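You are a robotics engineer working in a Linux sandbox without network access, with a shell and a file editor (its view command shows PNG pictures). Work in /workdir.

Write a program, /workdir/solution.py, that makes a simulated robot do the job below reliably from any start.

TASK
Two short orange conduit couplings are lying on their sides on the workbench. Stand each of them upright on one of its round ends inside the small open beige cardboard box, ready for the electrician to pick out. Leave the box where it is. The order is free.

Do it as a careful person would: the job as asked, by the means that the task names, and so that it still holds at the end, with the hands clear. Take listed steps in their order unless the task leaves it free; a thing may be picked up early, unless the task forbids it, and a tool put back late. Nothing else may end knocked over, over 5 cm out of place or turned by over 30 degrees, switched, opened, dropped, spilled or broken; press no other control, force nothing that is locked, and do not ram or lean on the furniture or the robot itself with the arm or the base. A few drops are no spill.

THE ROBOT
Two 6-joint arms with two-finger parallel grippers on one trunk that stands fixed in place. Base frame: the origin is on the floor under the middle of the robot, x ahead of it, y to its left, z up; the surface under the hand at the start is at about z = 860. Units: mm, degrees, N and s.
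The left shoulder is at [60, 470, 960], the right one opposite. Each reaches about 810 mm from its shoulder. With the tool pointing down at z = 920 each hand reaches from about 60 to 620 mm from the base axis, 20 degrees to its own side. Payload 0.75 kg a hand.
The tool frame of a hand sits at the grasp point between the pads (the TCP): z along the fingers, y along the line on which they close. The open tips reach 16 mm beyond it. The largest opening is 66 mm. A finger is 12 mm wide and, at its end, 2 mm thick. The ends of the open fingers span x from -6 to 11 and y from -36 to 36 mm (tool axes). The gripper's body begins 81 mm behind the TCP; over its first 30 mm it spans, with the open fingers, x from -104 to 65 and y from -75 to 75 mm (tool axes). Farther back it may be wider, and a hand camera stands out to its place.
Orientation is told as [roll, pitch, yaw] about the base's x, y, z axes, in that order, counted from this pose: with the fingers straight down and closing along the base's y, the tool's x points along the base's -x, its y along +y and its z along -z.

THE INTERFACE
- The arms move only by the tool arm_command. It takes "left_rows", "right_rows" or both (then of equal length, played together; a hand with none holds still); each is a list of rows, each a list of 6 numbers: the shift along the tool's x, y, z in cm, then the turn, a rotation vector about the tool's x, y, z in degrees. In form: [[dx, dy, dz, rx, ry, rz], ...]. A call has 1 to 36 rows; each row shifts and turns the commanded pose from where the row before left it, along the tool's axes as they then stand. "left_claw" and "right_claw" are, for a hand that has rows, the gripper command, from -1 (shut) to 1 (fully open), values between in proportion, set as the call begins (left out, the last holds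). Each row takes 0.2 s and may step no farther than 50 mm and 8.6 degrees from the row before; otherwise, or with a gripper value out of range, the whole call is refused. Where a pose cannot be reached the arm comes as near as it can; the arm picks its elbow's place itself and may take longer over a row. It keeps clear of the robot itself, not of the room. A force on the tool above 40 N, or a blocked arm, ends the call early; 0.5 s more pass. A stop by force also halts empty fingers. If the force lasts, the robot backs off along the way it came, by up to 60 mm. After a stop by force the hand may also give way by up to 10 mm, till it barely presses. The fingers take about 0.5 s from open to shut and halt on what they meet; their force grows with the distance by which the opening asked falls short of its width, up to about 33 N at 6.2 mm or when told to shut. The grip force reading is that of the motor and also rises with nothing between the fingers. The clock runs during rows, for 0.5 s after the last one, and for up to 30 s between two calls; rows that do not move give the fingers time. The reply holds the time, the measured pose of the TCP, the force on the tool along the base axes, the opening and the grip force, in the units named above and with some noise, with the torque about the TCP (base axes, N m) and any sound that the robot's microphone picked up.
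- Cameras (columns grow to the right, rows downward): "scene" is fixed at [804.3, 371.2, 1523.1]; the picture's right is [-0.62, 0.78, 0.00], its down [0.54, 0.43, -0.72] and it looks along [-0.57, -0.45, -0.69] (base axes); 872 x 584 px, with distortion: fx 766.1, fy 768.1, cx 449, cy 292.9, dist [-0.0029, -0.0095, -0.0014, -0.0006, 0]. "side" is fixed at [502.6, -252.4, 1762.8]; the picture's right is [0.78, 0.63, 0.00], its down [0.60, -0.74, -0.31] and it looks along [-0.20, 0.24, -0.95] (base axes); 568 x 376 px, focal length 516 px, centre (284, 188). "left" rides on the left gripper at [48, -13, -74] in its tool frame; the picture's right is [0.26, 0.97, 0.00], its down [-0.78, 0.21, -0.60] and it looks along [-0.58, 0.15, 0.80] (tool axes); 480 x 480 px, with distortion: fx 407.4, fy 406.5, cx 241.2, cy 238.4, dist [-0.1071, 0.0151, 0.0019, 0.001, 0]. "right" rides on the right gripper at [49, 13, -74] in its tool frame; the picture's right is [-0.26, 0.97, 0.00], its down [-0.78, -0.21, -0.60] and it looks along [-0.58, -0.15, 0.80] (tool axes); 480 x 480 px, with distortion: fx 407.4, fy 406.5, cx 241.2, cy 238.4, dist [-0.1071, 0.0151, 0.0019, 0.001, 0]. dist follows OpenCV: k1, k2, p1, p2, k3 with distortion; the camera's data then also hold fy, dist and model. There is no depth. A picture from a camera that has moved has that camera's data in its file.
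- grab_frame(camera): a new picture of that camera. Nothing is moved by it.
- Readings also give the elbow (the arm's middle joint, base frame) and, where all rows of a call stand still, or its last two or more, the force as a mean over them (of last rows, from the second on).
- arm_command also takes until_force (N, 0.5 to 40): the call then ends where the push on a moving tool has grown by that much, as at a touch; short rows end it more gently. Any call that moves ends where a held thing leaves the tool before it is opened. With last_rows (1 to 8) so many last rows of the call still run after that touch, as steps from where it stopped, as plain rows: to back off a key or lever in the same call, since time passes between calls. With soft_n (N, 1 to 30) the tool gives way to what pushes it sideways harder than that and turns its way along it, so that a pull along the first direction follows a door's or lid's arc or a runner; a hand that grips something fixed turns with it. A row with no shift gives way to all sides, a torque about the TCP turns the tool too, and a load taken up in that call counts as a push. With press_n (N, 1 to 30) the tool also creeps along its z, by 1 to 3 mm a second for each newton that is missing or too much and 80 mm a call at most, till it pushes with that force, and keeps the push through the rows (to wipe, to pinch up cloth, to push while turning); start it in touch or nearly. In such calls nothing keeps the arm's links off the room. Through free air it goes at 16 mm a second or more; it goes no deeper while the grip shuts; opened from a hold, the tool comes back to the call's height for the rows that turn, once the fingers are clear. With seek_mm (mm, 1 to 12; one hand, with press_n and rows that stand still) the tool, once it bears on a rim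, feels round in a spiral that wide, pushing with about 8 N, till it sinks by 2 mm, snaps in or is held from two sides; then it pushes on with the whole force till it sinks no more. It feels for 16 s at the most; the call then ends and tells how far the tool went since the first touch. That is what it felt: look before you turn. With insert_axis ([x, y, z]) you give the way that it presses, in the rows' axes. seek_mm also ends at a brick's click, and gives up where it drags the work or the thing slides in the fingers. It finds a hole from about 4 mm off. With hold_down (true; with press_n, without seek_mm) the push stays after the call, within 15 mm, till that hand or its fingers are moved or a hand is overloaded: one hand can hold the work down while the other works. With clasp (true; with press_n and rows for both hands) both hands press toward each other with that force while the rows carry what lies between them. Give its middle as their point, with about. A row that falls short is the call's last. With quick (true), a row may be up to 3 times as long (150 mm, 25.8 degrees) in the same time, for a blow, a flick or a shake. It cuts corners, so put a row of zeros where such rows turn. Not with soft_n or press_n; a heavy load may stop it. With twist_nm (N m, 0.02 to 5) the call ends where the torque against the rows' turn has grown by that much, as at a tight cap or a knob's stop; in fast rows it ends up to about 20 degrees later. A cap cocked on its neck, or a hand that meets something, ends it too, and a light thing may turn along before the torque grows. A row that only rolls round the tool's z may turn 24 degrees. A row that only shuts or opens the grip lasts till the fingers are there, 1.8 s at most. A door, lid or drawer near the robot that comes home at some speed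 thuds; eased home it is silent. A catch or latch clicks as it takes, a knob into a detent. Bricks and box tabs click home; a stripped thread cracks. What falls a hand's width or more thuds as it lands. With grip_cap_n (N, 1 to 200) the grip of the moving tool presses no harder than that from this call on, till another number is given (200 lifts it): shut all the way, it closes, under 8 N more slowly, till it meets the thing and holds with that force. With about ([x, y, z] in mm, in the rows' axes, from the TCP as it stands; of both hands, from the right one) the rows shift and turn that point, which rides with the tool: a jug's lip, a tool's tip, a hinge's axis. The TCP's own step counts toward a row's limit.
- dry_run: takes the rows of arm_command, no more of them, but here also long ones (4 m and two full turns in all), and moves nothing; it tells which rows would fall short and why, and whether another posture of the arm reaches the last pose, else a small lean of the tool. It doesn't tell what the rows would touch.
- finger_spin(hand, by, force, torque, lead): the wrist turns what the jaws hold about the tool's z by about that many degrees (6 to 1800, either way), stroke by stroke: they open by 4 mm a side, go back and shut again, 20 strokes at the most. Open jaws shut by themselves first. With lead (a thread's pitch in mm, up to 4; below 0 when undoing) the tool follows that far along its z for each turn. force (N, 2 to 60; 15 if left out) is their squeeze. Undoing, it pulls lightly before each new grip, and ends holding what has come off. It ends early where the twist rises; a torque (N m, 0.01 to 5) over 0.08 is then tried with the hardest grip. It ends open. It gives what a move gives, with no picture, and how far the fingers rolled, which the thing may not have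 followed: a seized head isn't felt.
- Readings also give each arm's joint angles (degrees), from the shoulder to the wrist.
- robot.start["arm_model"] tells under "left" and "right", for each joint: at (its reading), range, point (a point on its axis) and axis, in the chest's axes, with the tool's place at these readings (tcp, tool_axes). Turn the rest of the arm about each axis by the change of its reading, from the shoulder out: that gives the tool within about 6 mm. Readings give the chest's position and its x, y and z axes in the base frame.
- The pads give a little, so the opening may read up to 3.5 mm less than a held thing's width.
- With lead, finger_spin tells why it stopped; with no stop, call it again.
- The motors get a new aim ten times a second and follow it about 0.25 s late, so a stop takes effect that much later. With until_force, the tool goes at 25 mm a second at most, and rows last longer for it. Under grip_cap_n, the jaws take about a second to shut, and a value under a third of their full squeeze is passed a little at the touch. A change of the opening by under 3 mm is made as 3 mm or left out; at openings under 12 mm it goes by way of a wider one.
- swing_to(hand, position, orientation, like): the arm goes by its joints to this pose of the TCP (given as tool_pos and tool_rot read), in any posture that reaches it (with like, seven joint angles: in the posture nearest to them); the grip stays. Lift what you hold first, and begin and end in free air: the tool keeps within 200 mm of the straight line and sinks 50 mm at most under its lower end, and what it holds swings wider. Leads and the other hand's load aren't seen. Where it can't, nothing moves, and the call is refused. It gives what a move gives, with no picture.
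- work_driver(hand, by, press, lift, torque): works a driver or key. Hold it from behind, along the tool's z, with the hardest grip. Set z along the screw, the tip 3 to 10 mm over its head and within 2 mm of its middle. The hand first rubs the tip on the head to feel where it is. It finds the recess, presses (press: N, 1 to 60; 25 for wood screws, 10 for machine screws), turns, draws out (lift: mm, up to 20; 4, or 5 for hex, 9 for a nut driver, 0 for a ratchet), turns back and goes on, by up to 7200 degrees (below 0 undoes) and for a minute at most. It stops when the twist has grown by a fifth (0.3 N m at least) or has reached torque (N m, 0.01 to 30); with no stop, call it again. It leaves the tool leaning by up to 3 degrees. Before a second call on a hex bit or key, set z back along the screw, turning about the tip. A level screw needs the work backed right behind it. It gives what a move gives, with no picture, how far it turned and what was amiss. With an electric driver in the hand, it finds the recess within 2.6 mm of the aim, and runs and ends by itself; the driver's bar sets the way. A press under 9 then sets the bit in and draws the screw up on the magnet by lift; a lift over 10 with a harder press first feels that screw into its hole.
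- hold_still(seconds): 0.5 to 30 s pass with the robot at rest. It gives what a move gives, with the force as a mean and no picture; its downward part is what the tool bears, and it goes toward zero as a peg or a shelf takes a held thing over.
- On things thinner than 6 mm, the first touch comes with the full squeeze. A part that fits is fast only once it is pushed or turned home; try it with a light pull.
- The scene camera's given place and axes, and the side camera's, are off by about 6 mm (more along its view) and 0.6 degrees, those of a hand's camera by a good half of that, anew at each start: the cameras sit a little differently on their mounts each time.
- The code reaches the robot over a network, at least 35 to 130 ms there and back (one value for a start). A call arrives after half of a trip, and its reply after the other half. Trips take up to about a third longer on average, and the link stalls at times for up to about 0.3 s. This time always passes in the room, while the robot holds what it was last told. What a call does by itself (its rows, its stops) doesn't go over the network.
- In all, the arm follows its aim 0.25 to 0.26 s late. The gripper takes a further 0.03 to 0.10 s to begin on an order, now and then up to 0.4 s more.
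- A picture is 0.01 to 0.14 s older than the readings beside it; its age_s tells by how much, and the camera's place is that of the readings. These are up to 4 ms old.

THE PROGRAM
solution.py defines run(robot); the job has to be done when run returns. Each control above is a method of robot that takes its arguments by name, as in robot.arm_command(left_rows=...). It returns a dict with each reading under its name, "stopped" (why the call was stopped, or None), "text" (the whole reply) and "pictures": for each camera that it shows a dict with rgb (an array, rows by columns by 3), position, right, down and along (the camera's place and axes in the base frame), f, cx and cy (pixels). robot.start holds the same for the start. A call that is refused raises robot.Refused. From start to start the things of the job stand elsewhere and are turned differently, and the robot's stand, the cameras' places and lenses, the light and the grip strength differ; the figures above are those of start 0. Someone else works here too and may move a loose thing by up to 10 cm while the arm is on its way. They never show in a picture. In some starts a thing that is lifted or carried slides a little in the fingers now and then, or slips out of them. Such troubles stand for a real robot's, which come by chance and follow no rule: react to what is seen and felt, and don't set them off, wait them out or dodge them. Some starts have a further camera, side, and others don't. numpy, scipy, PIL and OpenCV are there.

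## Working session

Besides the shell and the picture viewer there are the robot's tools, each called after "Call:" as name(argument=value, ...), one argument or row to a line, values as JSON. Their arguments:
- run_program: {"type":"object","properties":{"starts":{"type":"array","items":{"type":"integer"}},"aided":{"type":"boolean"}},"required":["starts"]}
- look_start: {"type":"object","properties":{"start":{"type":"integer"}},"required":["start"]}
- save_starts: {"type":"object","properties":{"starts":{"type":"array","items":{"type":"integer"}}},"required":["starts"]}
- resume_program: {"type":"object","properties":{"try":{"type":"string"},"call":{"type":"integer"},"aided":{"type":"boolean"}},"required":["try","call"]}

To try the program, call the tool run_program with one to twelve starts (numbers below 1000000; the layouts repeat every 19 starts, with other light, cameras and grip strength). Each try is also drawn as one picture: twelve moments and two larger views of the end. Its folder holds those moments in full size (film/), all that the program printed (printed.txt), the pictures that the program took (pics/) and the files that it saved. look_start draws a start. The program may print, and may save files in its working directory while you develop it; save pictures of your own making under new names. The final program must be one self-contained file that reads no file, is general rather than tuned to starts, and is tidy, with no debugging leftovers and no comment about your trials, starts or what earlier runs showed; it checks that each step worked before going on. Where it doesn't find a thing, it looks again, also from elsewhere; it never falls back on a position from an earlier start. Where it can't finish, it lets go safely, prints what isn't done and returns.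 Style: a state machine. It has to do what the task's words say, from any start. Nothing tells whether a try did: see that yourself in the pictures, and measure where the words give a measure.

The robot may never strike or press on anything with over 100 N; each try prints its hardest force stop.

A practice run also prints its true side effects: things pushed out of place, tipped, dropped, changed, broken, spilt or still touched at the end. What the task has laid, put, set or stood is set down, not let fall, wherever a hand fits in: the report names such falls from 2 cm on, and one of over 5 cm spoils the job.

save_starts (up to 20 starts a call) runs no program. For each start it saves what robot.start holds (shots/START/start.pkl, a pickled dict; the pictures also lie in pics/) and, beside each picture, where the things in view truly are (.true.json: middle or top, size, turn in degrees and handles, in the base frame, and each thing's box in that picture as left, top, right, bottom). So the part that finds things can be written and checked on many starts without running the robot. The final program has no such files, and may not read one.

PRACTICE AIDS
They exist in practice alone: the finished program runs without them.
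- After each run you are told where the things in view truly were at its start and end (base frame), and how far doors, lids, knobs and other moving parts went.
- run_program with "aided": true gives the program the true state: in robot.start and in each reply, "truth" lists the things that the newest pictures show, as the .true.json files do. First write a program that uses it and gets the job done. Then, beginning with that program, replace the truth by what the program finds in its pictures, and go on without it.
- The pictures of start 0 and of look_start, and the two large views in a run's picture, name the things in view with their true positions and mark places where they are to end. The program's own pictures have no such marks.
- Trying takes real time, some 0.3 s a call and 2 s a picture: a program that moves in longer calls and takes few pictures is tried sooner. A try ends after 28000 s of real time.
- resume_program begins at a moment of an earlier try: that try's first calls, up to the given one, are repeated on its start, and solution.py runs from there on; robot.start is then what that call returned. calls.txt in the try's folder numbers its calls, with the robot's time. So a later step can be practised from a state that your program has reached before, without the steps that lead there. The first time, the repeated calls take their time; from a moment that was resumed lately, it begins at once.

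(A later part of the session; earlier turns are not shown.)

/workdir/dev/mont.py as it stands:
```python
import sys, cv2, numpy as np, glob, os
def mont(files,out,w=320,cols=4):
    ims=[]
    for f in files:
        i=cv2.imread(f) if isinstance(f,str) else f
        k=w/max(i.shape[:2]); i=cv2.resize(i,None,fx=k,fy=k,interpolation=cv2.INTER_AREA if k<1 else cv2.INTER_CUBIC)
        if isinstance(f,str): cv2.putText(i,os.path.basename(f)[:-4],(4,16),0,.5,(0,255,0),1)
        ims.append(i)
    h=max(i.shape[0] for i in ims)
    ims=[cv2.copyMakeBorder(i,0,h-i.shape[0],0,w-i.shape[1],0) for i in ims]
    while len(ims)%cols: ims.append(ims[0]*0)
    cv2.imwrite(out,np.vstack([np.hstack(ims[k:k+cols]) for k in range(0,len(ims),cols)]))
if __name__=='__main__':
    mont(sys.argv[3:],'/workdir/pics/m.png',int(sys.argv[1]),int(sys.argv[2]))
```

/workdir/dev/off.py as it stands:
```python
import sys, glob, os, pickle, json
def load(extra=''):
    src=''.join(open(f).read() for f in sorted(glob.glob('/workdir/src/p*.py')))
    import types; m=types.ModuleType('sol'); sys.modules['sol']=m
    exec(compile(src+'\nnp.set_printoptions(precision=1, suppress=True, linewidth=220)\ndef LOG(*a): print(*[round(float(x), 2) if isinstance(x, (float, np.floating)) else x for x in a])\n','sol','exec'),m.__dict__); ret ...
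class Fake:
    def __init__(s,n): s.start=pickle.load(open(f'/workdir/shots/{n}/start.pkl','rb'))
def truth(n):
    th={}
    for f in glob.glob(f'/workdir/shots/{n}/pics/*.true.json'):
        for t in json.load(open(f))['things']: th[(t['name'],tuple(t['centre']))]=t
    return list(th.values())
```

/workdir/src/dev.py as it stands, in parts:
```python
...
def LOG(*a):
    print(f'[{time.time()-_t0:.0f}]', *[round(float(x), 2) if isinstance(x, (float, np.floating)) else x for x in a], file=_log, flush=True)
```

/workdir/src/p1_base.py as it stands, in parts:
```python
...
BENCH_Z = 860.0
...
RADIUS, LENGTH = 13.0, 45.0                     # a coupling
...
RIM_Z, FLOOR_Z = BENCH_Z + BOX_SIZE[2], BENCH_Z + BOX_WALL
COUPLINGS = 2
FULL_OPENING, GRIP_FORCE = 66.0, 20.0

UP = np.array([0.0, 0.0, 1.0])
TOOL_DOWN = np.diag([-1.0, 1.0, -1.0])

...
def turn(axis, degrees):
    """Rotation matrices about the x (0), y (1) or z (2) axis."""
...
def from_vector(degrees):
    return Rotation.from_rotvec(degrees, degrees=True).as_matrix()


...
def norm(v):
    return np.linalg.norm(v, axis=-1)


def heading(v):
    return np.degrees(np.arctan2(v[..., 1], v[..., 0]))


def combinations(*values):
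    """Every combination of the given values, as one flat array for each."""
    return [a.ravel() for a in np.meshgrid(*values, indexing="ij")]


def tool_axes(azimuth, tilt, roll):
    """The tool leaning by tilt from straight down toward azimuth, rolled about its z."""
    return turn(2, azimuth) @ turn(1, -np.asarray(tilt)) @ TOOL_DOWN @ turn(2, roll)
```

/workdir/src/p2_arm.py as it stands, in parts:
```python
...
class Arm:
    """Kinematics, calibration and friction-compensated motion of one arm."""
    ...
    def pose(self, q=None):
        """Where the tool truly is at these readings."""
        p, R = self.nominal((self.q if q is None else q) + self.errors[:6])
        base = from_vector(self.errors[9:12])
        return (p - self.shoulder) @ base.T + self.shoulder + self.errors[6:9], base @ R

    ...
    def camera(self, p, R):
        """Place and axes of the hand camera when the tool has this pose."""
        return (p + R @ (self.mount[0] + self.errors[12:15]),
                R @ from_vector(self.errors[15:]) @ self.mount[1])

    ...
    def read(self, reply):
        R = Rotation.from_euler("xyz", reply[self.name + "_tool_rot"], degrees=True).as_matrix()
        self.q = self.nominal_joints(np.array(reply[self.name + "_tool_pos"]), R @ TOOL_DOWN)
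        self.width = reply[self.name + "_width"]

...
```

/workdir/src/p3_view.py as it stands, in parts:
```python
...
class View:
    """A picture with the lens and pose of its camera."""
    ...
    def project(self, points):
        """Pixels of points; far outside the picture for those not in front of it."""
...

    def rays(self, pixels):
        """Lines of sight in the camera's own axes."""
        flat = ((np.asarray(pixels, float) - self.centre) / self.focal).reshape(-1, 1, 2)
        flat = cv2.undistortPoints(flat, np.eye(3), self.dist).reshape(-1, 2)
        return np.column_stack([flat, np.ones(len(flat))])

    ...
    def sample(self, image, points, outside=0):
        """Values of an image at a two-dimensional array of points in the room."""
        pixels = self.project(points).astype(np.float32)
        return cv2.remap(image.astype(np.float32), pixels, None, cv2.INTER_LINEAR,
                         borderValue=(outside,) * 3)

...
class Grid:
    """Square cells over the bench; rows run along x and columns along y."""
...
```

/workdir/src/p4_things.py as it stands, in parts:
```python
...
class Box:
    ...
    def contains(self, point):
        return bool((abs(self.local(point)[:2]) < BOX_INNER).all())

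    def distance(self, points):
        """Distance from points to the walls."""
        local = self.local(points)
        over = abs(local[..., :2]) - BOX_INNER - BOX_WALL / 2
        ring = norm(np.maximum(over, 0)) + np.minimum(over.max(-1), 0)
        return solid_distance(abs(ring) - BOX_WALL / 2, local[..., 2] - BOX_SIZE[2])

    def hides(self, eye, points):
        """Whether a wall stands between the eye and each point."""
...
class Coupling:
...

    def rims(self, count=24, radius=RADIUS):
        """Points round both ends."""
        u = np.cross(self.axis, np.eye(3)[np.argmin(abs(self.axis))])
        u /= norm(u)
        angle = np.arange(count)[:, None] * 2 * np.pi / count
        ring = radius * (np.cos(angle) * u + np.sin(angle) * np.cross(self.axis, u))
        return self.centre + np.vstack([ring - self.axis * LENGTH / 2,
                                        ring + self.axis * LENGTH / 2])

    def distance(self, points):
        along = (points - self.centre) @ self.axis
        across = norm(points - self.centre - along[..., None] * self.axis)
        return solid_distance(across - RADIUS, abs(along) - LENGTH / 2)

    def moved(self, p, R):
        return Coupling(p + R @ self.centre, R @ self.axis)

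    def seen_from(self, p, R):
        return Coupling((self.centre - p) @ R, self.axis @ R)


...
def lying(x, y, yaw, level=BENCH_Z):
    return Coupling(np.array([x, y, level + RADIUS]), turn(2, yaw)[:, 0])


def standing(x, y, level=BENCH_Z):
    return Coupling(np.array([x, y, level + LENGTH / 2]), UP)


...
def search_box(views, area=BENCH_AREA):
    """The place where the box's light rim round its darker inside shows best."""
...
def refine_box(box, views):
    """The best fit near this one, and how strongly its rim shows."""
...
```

```bash
cd /workdir; cut -c1-250 runs/008_start5/log.txt | tail -32; grep -h calib runs/008*/log.txt | cut -c1-110; grep -h "STOP\|REFUSED\|last\|settled" runs/008*/log.txt | cut -c1-80; python3 dev/mont.py 300 5 runs/008_start2/pics/*.png
```

```text
[22] [67.  47.9 28.1 -8.9 99.2 89.9] [ 0.  -0.8  1.9 -0.  -0.7  0.3]
[27] [50.2 10.1 85.4 39.6 75.3 39.2] [ 0.1  0.1  0.1 -0.4 -0.1  0. ]
[33] [ 47.   16.8  83.2 -29.6  71.1 -43. ] [-0.1 -0.   0.3  0.3 -0.5  0.1]
[38] [ 29.5  30.3  55.4   9.9  92.6 -95.2] [ 0.1 -0.2  0.3  0.1 -0.2 -0.2]
[44] [  69.6   36.1   43.5  -23.1   81.1 -144.6] [ 0.1 -0.4  0.4 -0.   0.2  0.1]
[53] right 3508 [372.5  -5.1 860. ] [-41.9 -98.1   0. ]
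[57] [ 58.2  17.2  65.7   3.6  77.4 139.5] [-0.2  0.4 -0.8  0.   0.5 -0.3]
[62] [ 73.7  48.2  27.9 -10.  101.5  90.4] [-0.1 -0.9  2.   0.3 -1.4  0.3]
[67] [44.9 23.6 69.1 39.1 77.1 26.5] [ 0.2  0.1 -0.1 -0.7 -0.   0.4]
[73] [ 67.8 -10.1 116.8 -31.3  67.7 -35.1] [ 0.1  0.2  0.2  0.2 -0.1  0.3]
[77] [ 34.9  27.9  59.2   9.9  91.4 -95.8] [-0.3 -0.3  0.4  0.1 -0.  -0.4]
[83] [  62.7   39.3   41.7  -23.6   66.3 -142. ] [-0.  -0.1  0.5  0.1 -0.4  0.2]
[92] calib 1745 0.93 0.52 [321 187 264 269 215 259 253 242 254 289 225 210 272] [-0.3  0.1  0.1  0.5  2.3  0.2 -0.1  0.5 -1.7 -0.4 -0.1  0.   2.5 -1.7 -4.7 -0.1  0.2  0. ] [ 0.1 -0.1 -0.1  0.7  1.1 -0.5  0.1 -0.6  0.7 -0.1  0.1  0.  -1.1 -0.8 -1.   0
[97] above
[97]    settle [ 1.4  1.2 -0.3] [-0.  -0.1 -0.1]
[98]    settle [0.8 0.  2.1] [-0.2 -0.2 -0.1]
[99]    settle [ 0.1  0.4 -2.3] [ 0.2  0.  -0. ]
[101]    settle [-0.   1.  -0.9] [ 0.2  0.1 -0. ]
[103] down
[103]    settle [-0.1  0.5 -2.8] [ 0.3  0.2 -0.1]
[105]    settle [-0.2  1.   0.3] [ 0.4  0.2 -0.1]
[106] last [-0.9 -0.7 -0.7]
[109] up [ 0.9  1.  -0.2]
[111] above
[111]    settle [-0.8  3.1  0.5] [0.4 0.5 0.1]
[113]    settle [0.3 1.  0.2] [0.3 0.6 0.2]
[115] down
[115]    settle [-0.5 -1.  -4.7] [-0.  -0.  -0.1]
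[116]    settle [0.6 0.1 2.1] [-0.1 -0.  -0.2]
[118]    settle [0.6 0.4 0.5] [ 0.1 -0.1 -0.2]
[119] last [ 0.1  0.8 -0.1]
[122] up [ 0.5 -0.5 -1.8]
[93] calib 1606 0.93 0.53 [279 221 245 264 247 271 261  52 251 254 155 238 250] [ 1.   0.4 -0.  -2.7 -0.1  2.3
[89] calib 1800 0.93 0.56 [306 184 236 284 200 263 257 248 240 293 285 280 260] [ 0.5  0.1 -0.4 -1.5 -0.5  1.7
[92] calib 1565 0.97 0.39 [293 112 201 275 130 280 249 217 255 280 232 265 247] [-0.1  0.5 -0.5  1.9 -1.8 -1.5
[92] calib 1745 0.93 0.52 [321 187 264 269 215 259 253 242 254 289 225 210 272] [-0.3  0.1  0.1  0.5  2.3  0.2
[92] calib 1451 0.94 0.51 [254 221 268 249 249 260 254  12 223 231  30 236 243] [-0.5  0.  -0.2  2.7 -0.3 -0. 
[88] calib 1801 0.92 0.58 [292 212 280 309 247 287 267 166 249 256 224 257 266] [-0.5  0.  -0.4  1.   1.5 -3.9
[107] last [ 0.8 -0.5  0.3]
[119] last [-0.2 -0.4 -0.4]
[101] last [-0.2  0.6  0.6]
[114] last [ 0.1  1.  -1.7]
[105] last [-0.4 -0.1 -2.8]
[113] last [-0.7 -0.1  0.1]
[106] last [-0.9 -0.7 -0.7]
[119] last [ 0.1  0.8 -0.1]
[101] last [-0.7  0.2 -1.1]
[112]    settled [-0.5  0.1  2.8]
[117] last [0.3 0.6 0.4]
[99] last [-0.1  0.   3.5]
[112] last [ 0.7  0.3 -0.9]
```

View /workdir/pics/m.png

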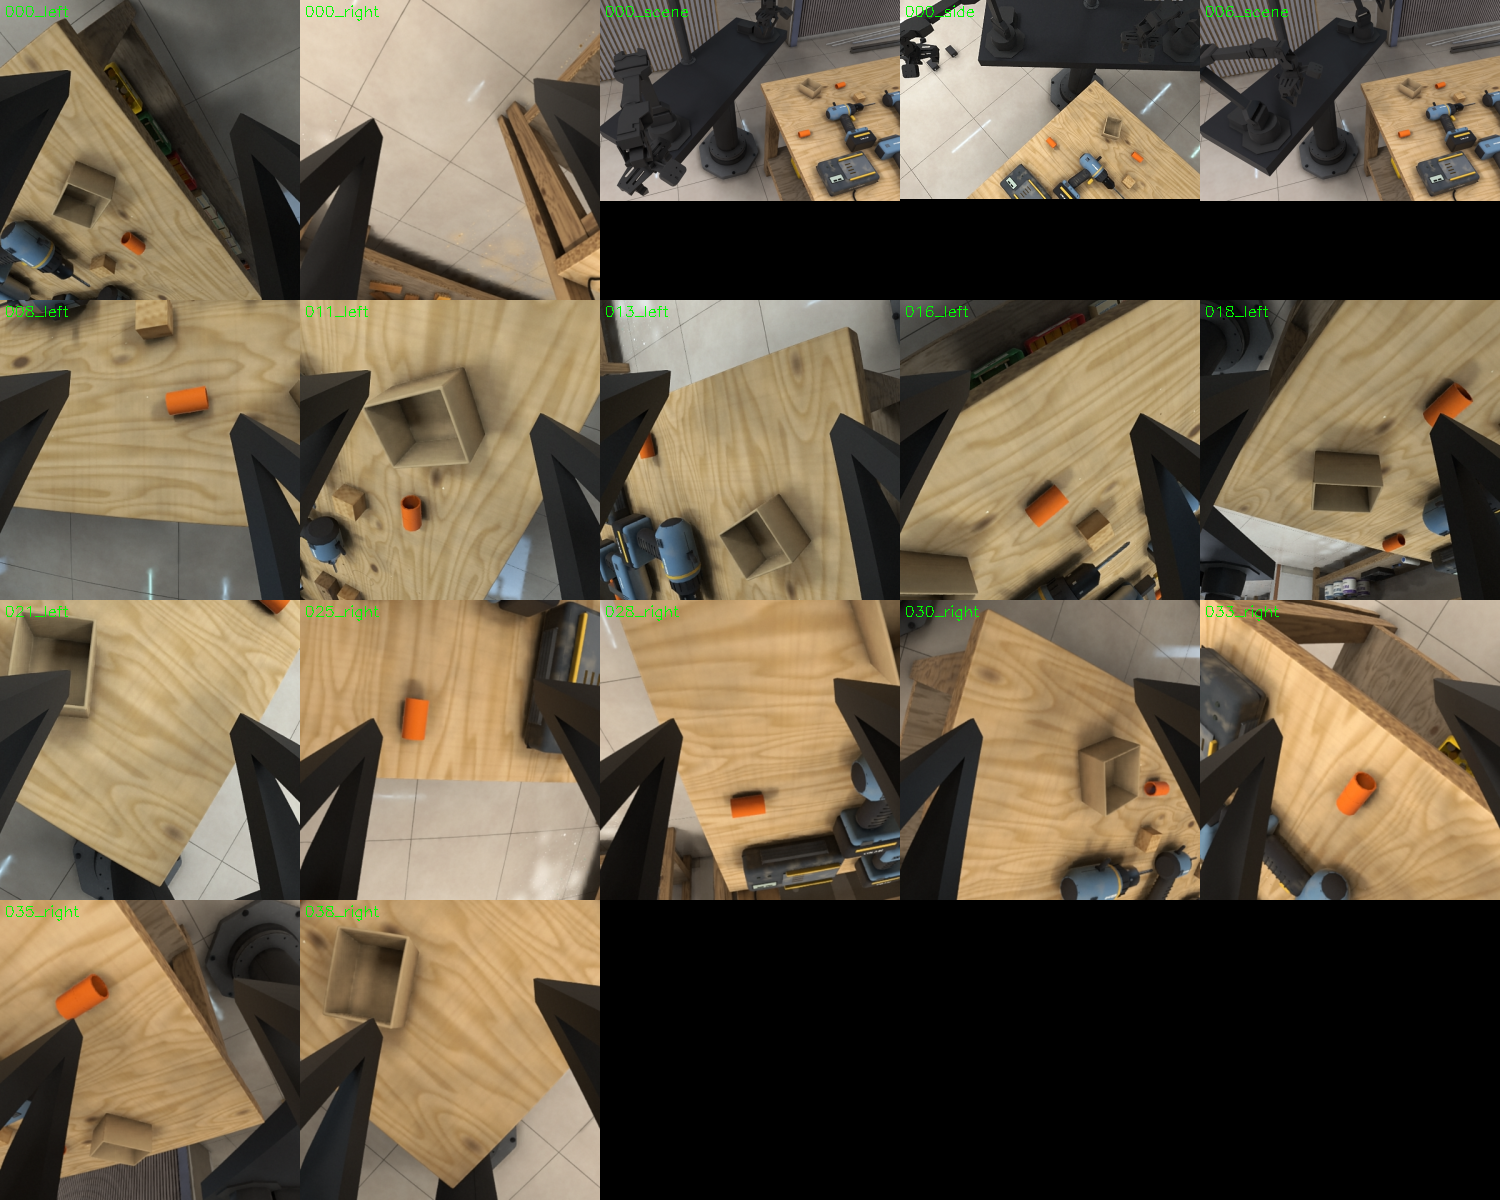

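```bash
cd /workdir; cat > src/p5_couplings.py <<'EOF'
# ------------------------------------------------------- finding the couplings

def silhouette(view, coupling):
    return cv2.convexHull(view.project(coupling.rims()).astype(np.float32))[:, 0]


def beyond(polygon, pixels):
    """Signed distance of pixels from a convex polygon, positive outside."""
    edges = np.roll(polygon, -1, 0) - polygon
    normals = edges[:, ::-1] * [1, -1] / np.maximum(norm(edges), 1e-6)[:, None]
    return (pixels @ normals.T - (polygon * normals).sum(1)).max(1)


def mm_per_pixel(view, point):
    return max((point - view.t) @ view.R[:, 2], 30.0) / view.focal[0]


def covered(view, couplings, margin):
    """Mask of the picture's parts that these couplings take up."""
    mask = np.zeros(view.grey.shape, np.uint8)
    for coupling in couplings:
        if view.faces(coupling.centre, -40):
            polygon = np.rint(silhouette(view, coupling)).astype(np.int32)
            cv2.fillConvexPoly(mask, polygon, 1)
            cv2.polylines(mask, [polygon], True, 1,
                          int(2 * margin / mm_per_pixel(view, coupling.centre)) + 3)
    return mask > 0


def outline(view, coupling, box, others):
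    """The edge of the orange round a coupling, and which of its points nothing can be hiding."""
    contours, _ = cv2.findContours(view.orange.astype(np.uint8), cv2.RETR_EXTERNAL,
                                   cv2.CHAIN_APPROX_NONE)
    pixels = np.vstack([np.zeros((0, 2), int)] + [c[:, 0] for c in contours if len(c) > 12])
    near = covered(view, [coupling], 7.0) & ~covered(view, others, 1.0)
    pixels = pixels[near[pixels[:, 1], pixels[:, 0]]]
    pixels = pixels[::len(pixels) // 70 + 1]
    if len(pixels) < 10:
        return None
    light = np.pad(view.grey[1:-1, 1:-1] > DARK, 1).astype(np.uint8) | view.orange
    light[[0, -1]] = light[:, [0, -1]] = 0
    clear = cv2.erode(light, np.ones((7, 7)))[pixels[:, 1], pixels[:, 0]] > 0
    if box:
        depth = (coupling.centre - view.t) @ view.R[:, 2]
        points = view.t + view.rays(pixels) @ view.R.T * depth
        clear &= ~box.hides(view.t, points - 6 * UP)
    return pixels, clear


def fit_coupling(make, start, views, box=None, others=(), spread=None):
    """Fit make(x) to the orange outlines; returns the coupling and what is left of the misfit."""
    x = start = np.array(start, float)
    for softness in (3.0, 1.0):
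        edges = [(view, outline(view, make(x), box, others)) for view in views
                 if view.faces(make(x).centre, -40)]
        edges = [(view, *edge) for view, edge in edges if edge]
        if not edges:
            return make(x), np.inf

        def misfit(x):
            coupling, parts = make(x), []
            for view, pixels, clear in edges:
                scale = mm_per_pixel(view, coupling.centre)
                off = (beyond(silhouette(view, coupling), pixels) + EDGE_PIXELS) * scale
                loss = np.log1p((off / softness / np.hypot(0.7 * scale, 0.45)) ** 2)
                parts.append(np.sign(off) * np.sqrt(loss * np.where(clear | (off > 0), 1, 0.08)))
            return np.concatenate(parts + ([] if spread is None else [(x - start) / spread]))

        step = least_squares(lambda d: misfit(x + d - 100), np.full(len(x), 100.0),
                             diff_step=1e-3, xtol=1e-4, ftol=1e-3, max_nfev=25)
        x = x + step.x - 100
    return make(x), np.mean(step.fun ** 2)


def fit_resting(coupling, views, box, others):
    """Fit a coupling that lies or stands on the bench or on the floor of the box."""
    level = FLOOR_Z if box and box.contains(coupling.centre) else BENCH_Z
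    if coupling.upright:
        return fit_coupling(lambda x: standing(*x, level), coupling.centre[:2], views, box, others)
    return fit_coupling(lambda x: lying(*x, level), [*coupling.centre[:2], heading(coupling.axis)],
                        views, box, others)


def fit_free(coupling, views, box, others):
    """Fit a coupling that may lean on something."""
    across = frame_along(coupling.axis, UP)[:, :2]
    return fit_coupling(lambda x: Coupling(x[:3], from_vector(across @ x[3:]) @ coupling.axis),
                        [*coupling.centre, 0, 0], views, box, others, spread=[8, 8, 8, 20, 20])


def fit_held(grasp, view, box, others):
    """Where the coupling sits between the fingers, from the hand's own camera."""
    p, R = view.arm.pose(view.q)

    def make(x):
        return Coupling(grasp.centre + [x[0], 0, x[1]], turn(1, x[2]) @ grasp.axis).moved(p, R)

    fits = [fit_coupling(make, [0, 0, angle], [view], box, others, spread=[6, 6, 15])
            for angle in (0, -20, 20)]
    coupling, misfit = min(fits, key=lambda fit: fit[1])
    return coupling.seen_from(p, R), misfit


def colour_shares(points, view, box, taken):
    """For sets of points, the shares that look orange and that plainly do not."""
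    bare = view.sample(view.wood & ~taken, points)
    if box:
        bare = bare * ~box.hides(view.t, points.reshape(-1, 3)).reshape(bare.shape)
    return view.sample(view.orange & ~taken, points).mean(1), bare.mean(1)


def is_seen(coupling, views, box, others=()):
    """Whether the pictures bear out a coupling at this place."""
    shares = np.array([colour_shares(coupling.filling()[None], view, box,
                                     covered(view, others, 0.0)) for view in views])
    orange, bare = shares[..., 0].T
    LOG('    seen', np.round(orange * 100).astype(int), np.round(bare * 100).astype(int))  #DEV
    return orange.max() > 0.3 and bare.sum() < 0.12 * orange.sum()


def find_couplings(views, box):
    """All couplings that the pictures show, most distinct first."""
    grid = Grid(3.0)
    found, tried = [], []
    shapes = [standing(0, 0)] + [lying(0, 0, yaw) for yaw in range(0, 180, 15)]
    shifts = np.column_stack(combinations(range(-24, 25, 4), range(-24, 25, 4), [0]))
    for _ in range(COUPLINGS + 3):
        taken = [covered(view, tried, 2.0) for view in views]
        votes = sum(view.sample(view.orange & ~mask, grid.points(BENCH_Z + height))
                    for view, mask in zip(views, taken) for height in (12, 24, 38))
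        votes = cv2.GaussianBlur(votes, (0, 0), 2.5)
        if len(found) == COUPLINGS or votes.max() < 0.8:
            break
        places = np.append(grid.place(np.unravel_index(votes.argmax(), votes.shape)), 0) + shifts
        points = np.vstack([shape.filling() + places[:, None] for shape in shapes])
        shares = [colour_shares(points, view, box, mask) for view, mask in zip(views, taken)
                  if view.faces(points[0, 0], -80)]
        score = sum(orange - 1.5 * bare for orange, bare in shares)
        shape, place = divmod(score.argmax(), len(places))
        guess = shapes[shape].moved(places[place], np.eye(3))
        guess = fit_resting(guess, views, box, found)[0]
        tried.append(guess)
        if is_seen(guess, views, box, found) or is_seen(fit_free(guess, views, box, found)[0],
                                                        views, box, found):
            found.append(guess)
    for i, coupling in enumerate(found):
        others = found[:i] + found[i + 1:]
        resting, misfit = fit_resting(coupling, views, box, others)
        leaning, least = fit_free(resting, views, box, others)
        LOG('  fit', resting, misfit, leaning, least)  #DEV
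        found[i] = leaning if least < 0.6 * misfit - 0.1 else resting
    return found


EOF
python3 - <<'EOF'
s=open('/workdir/src/p1_base.py').read()
s=s.replace('''def tool_axes(''','''def frame_along(z, x):
    """Axes with this z, and their x as near to the given one as can be."""
    y = np.cross(z, x)
    if norm(y) < 0.05:
        y = np.cross(z, [1.0, 0.0, 0.0])
    y = y / norm(y)
    return np.column_stack([np.cross(y, z), y, z])


def tool_axes(''')
s=s.replace("FULL_OPENING, GRIP_FORCE = 66.0, 20.0\n","FULL_OPENING, GRIP_FORCE = 66.0, 20.0\nDARK = 4.05                                     # log brightness of fingers and black plastic\nEDGE_PIXELS = 0.3                               # how far outlines lie inside the true edge\n")
open('/workdir/src/p1_base.py','w').write(s)
s=open('/workdir/src/p4_things.py').read()
a=s.index("    def rims(self"); b=s.index("    def distance(self, points):\n        along")
s=s[:a]+'''    def rings(self, stations, radius, count):
        """Circles of points round the axis."""
        angle, along = combinations(np.arange(count) * 2 * np.pi / count, stations)
        local = np.column_stack([radius * np.cos(angle), radius * np.sin(angle), along])
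        return self.centre + local @ frame_along(self.axis, UP).T

    def rims(self):
        return self.rings([-LENGTH / 2, LENGTH / 2], RADIUS, 24)

    def filling(self):
        return self.rings(np.linspace(-0.45, 0.45, 6) * LENGTH, 0.88 * RADIUS, 8)

'''+s[b:]
open('/workdir/src/p4_things.py','w').write(s)
s=open('/workdir/src/p3_view.py').read()
s=s.replace('''    def rays(self''','''    def faces(self, point, border=0):
        """Whether a point falls in the picture, so many pixels from its border."""
        pixel = self.project(point)
        return bool(((pixel > border) & (pixel < np.array(self.grey.shape[::-1]) - border)).all())

    def rays(self''')
open('/workdir/src/p3_view.py','w').write(s)
EOF
cat >> dev/off.py <<'EOF'
def survey(m, path):
    d=pickle.load(open(path+'/survey.pkl','rb'))
    class R: start=d['start']
    arms=[m.Arm(R,'left'),m.Arm(R,'right')]
    for i,a in enumerate(arms): a.errors=d['x'][18*i:18*i+18]
    views=[]; th={}
    for name,pic,tr in d['pics']:
        v=m.View(pic,{'left':arms[0],'right':arms[1]}.get(name)); v.place(d['x'][-6:]); views.append(v)
        for t in tr: th[(t['name'],tuple(t['centre']))]=t
    return arms,views,list(th.values())
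EOF
cat > dev/t_c.py <<'EOF'
import sys,time; sys.path.insert(0,'dev')
from off import *
m=load(); np=m.np
for f in sorted(glob.glob('runs/008_*')):
    arms,views,th=survey(m,f); t=time.time()
    box,sc=m.refine_box(m.search_box(views),views); t1=time.time()
    print(f,box,round(sc,2),[(x['centre'],x['yaw']) for x in th if 'open box' in x['name']])
    cs=m.find_couplings(views,box)
    print('  true',[(x['centre'],x['yaw']) for x in th if 'coupling' in x['name']],[m.heading(c.axis).round(1) for c in cs],round(t1-t,1),round(time.time()-t1,1))
EOF
python3 dev/t_c.py | sed 's/Coupling(centre=array//g; s/axis=array//g' | cut -c1-200
```

```text
runs/008_start0 Box(xy=array([500.7,  -7. ]), yaw=np.float64(73.41374311314394)) 0.69 [([502.0, -5.0, 885.0], -106.0)]
    seen [100 100 100   0 100  97   0   0   0 100   0  98  90] [0 0 0 0 0 0 0 0 0 0 0 0 0]
    seen [100   0   0   0   0 100  52 100  15   0   4 100   0] [ 0  0  0 60  0  0  0  0  0  0  0  0  0]
    seen [100   0   0   0   0 100  52 100  15   0   4 100   0] [ 0  0  0 60  0  0  0  0  0  0  0  0  0]
    seen [ 0  0  0  0  0  0  0  0 54  0  0  0  0] [ 0  0  0  0  0  0  0  0 28  0  0  0  0]
    seen [ 0  0  0  0  0  0  0  0 54  0  0  0  0] [ 0  0  0  0  0  0  0  0 17  0  0  0  0]
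  fit ([468.4, 179.1, 873. ]), ([-0.1,  1. ,  0. ])) 0.41 ([468.4, 179.1, 872.9]), ([-0.1,  1. ,  0. ])) 0.41
  true [([423.0, -236.0, 873.0], -9.0), ([469.0, 181.0, 873.0], 95.0)] [np.float64(94.9)] 1.1 1.2
runs/008_start12 Box(xy=array([431.7, 197.5]), yaw=np.float64(115.34845179933184)) 0.52 [([429.0, 198.0, 885.0], 115.0)]
    seen [100 100 100 100 100  18   0   0   0 100 100  16  70] [0 0 0 0 0 2 0 0 0 0 0 0 0]
    seen [100 100 100   0 100  92   0   0   0   2   0   5  92] [ 0  0  0  0  0  0  0  0  0 56  0  0  0]
  fit ([603.8,  51.8, 873. ]), ([-0.1,  1. ,  0. ])) 0.32 ([603.7,  51.8, 873.2]), ([-0.1,  1. , -0. ])) 0.31
  fit ([593.7, 236.7, 873. ]), ([-0.9,  0.4,  0. ])) 0.21 ([593.7, 236.7, 873. ]), ([-0.9,  0.4, -0. ])) 0.21
  true [([602.0, 52.0, 873.0], 98.0), ([591.0, 237.0, 873.0], 158.0)] [np.float64(98.2), np.float64(158.0)] 1.0 1.1
runs/008_start2 Box(xy=array([535.2,  54.7]), yaw=np.float64(163.59141876143275)) 0.69 [([532.0, 61.0, 885.0], 164.0)]
    seen [100   0   0  66   0 100  27 100 100   0 100 100   0] [ 0  0  0 28  0  0  0  0  0  0  0  0  0]
    seen [100 100 100   0 100  88   0   0   0  95   0   4   0] [0 0 0 0 0 0 0 0 0 0 0 0 0]
  fit ([ 603.3, -215.1,  873. ]), ([0.7, 0.7, 0. ])) 0.31 ([ 603.4, -215.1,  872.8]), ([0.7, 0.7, 0. ])) 0.3
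  fit ([660.4, 159.6, 873. ]), ([0.6, 0.8, 0. ])) 0.33 ([660.4, 159.6, 873.1]), ([0.6, 0.8, 0. ])) 0.32
  true [([602.0, -209.0, 873.0], 45.0), ([656.0, 166.0, 873.0], 51.0)] [np.float64(44.2), np.float64(50.2)] 1.0 1.0
runs/008_start5 Box(xy=array([374.,  37.]), yaw=np.float64(20.016103345943357)) 0.74 [([380.0, 36.0, 885.0], -160.0)]
    seen [100   0 100 100   0 100 100 100 100   0 100 100  32] [0 0 0 0 0 0 0 0 0 1 0 0 2]
    seen [100 100 100   0 100 100   0   0   0 100   0  24 100] [0 0 0 0 0 0 0 0 0 0 0 1 0]
  fit ([371.7, -84.6, 873. ]), ([-0.,  1.,  0.])) 0.31 ([371.7, -84.6, 873.5]), ([-0.,  1., -0.])) 0.27
  fit ([493.5, 155.1, 873. ]), ([0.3, 1. , 0. ])) 0.35 ([493.4, 155. , 873.3]), ([ 0.3,  1. , -0. ])) 0.33
  true [([377.0, -86.0, 873.0], -89.0), ([500.0, 153.0, 873.0], -105.0)] [np.float64(91.7), np.float64(75.4)] 1.0 1.2
runs/008_start6 Box(xy=array([326.2,  38.8]), yaw=np.float64(154.10135074167945)) 0.66 [([327.0, 40.0, 885.0], 155.0)]
    seen [100   0   0 100   0 100  60   0 100  28   0  50 100] [ 0  0  0  0  0  0 36  0  0  0  0  4  0]
    seen [100  78 100   0  17   0   0   0   0 100   0   0   0] [ 0  2  0  0 39  0  0  0  0  0  0  0  0]
  fit ([ 316.4, -122.9,  873. ]), ([-0.8,  0.6,  0. ])) 0.36 ([ 316.4, -122.9,  872.8]), ([-0.8,  0.6, -0. ])) 0.35
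  fit ([674.3,  89.4, 873. ]), ([0.4, 0.9, 0. ])) 0.45 ([674.3,  89.4, 873.1]), ([ 0.4,  0.9, -0. ])) 0.44
  true [([318.0, -122.0, 873.0], 146.0), ([675.0, 92.0, 873.0], 70.0)] [np.float64(146.3), np.float64(68.9)] 1.0 1.0
runs/008_start8 Box(xy=array([ 328.2, -158.1]), yaw=np.float64(130.91746005857888)) 0.67 [([329.0, -160.0, 885.0], 130.0)]
    seen [100 100 100  97 100  36   0   0  68 100  24   1 100] [ 0  0  0  0  0 27  0  0  8  0  2  1  0]
    seen [100   0   0   8   0 100   0 100  23   0 100   0   0] [ 0  0  0 60  0  0  0  0  0  0  0  0  0]
    seen [100   0   0   7   0 100   0 100  23   0 100   0   0] [ 0  0  0 59  0  0  0  0  0  0  0  0  0]
    seen [ 0  0  0  0  0  0  0  0  0  0  0 41  0] [0 0 0 0 0 0 0 0 0 0 0 0 0]
  fit ([551.7, -43.4, 873. ]), ([0.5, 0.8, 0. ])) 0.3 ([551.7, -43.4, 873. ]), ([0.5, 0.8, 0. ])) 0.29
  fit ([593.5, 500.9, 882.5]), ([0., 0., 1.])) 0.5 ([593. , 498.1, 883.2]), ([ 0., -0.,  1.])) 0.43
  true [([404.0, -325.0, 873.0], -4.0), ([553.0, -47.0, 873.0], 57.0)] [np.float64(57.4), np.float64(0.0)] 1.0 1.4
```

```bash
cd /workdir; cat > dev/t_m.py <<'EOF'
import sys,time; sys.path.insert(0,'dev')
from off import *; from mont import mont
m=load(); np=m.np; cv2=m.cv2
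ims=[]
for n,i in [(0,3),(8,3),(8,11),(12,9),(6,6),(2,3)]:
    arms,views,th=survey(m,f'runs/008_start{n}'); v=views[i]
    a=v.rgb[...,::-1].copy(); b=a.copy()
    b[v.wood]=b[v.wood]*.5+[0,110,0]; b[v.orange]=[255,0,255]
    for t in th:
        if 'coupling' in t['name']: cv2.circle(a,tuple(v.project(np.array(t['centre'])).astype(int).tolist()),14,(255,0,0),1)
    ims+=[a,b]
mont(ims,'pics/m.png',360,4)
EOF
python3 dev/t_m.py
```

```text
(no output)
```

View /workdir/pics/m.png

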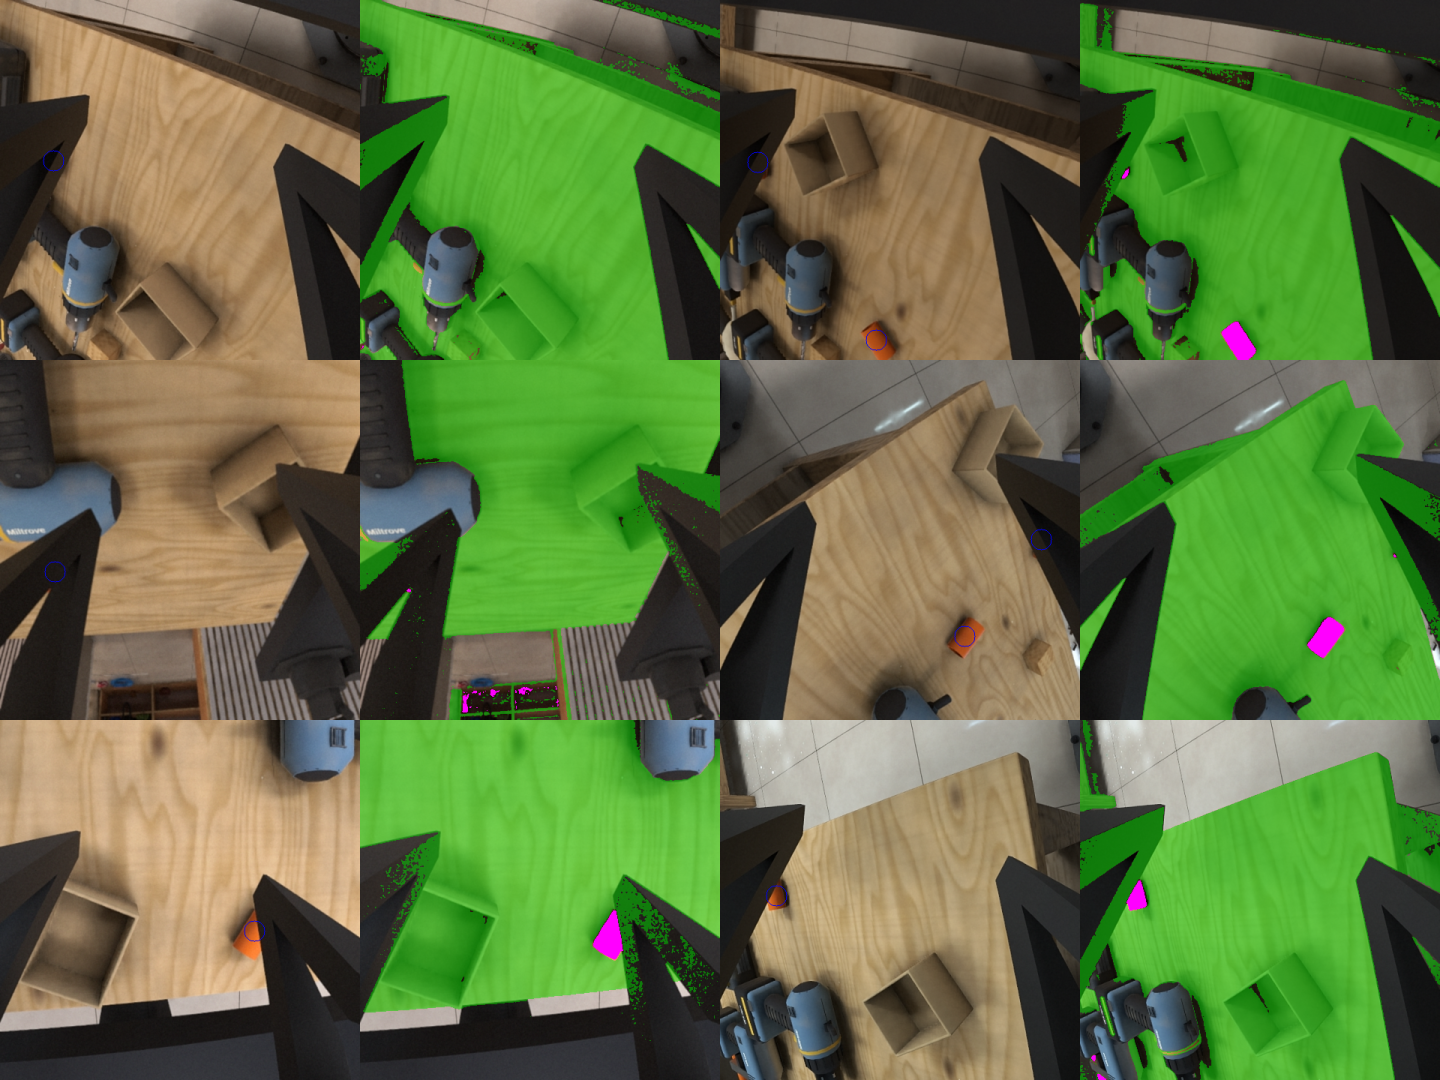

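```bash
cd /workdir; cat > dev/t_m.py <<'EOF'
import sys,time; sys.path.insert(0,'dev')
from off import *; from mont import mont
m=load(); np=m.np; cv2=m.cv2
ims=[]
def over(v,a,w):
    im=np.clip((v.rgb[...,::-1]/255.)**.6*255,0,255).astype(np.uint8)
    pts,rad=a.shape(w); p,R=a.pose(v.q); P=p+pts[rad==0]@R.T
    for f in np.split(P,2):
        f=f[(f-v.t)@v.R[:,2]>10]
        px=v.project(f)
        cv2.polylines(im,[cv2.convexHull(px.astype(np.int32))],True,(0,255,0),1)
        for x in px: cv2.circle(im,tuple(x.astype(int).tolist()),2,(0,0,255),-1)
    ims.append(im)
for n,i in [(0,3),(8,3),(8,11),(12,9),(6,6),(5,3)]:
    arms,views,th=survey(m,f'runs/008_start{n}'); v=views[i]
    over(v,v.arm,66)
mont(ims,'pics/m.png',480,3)
EOF
python3 dev/t_m.py
```

```text
(no output)
```

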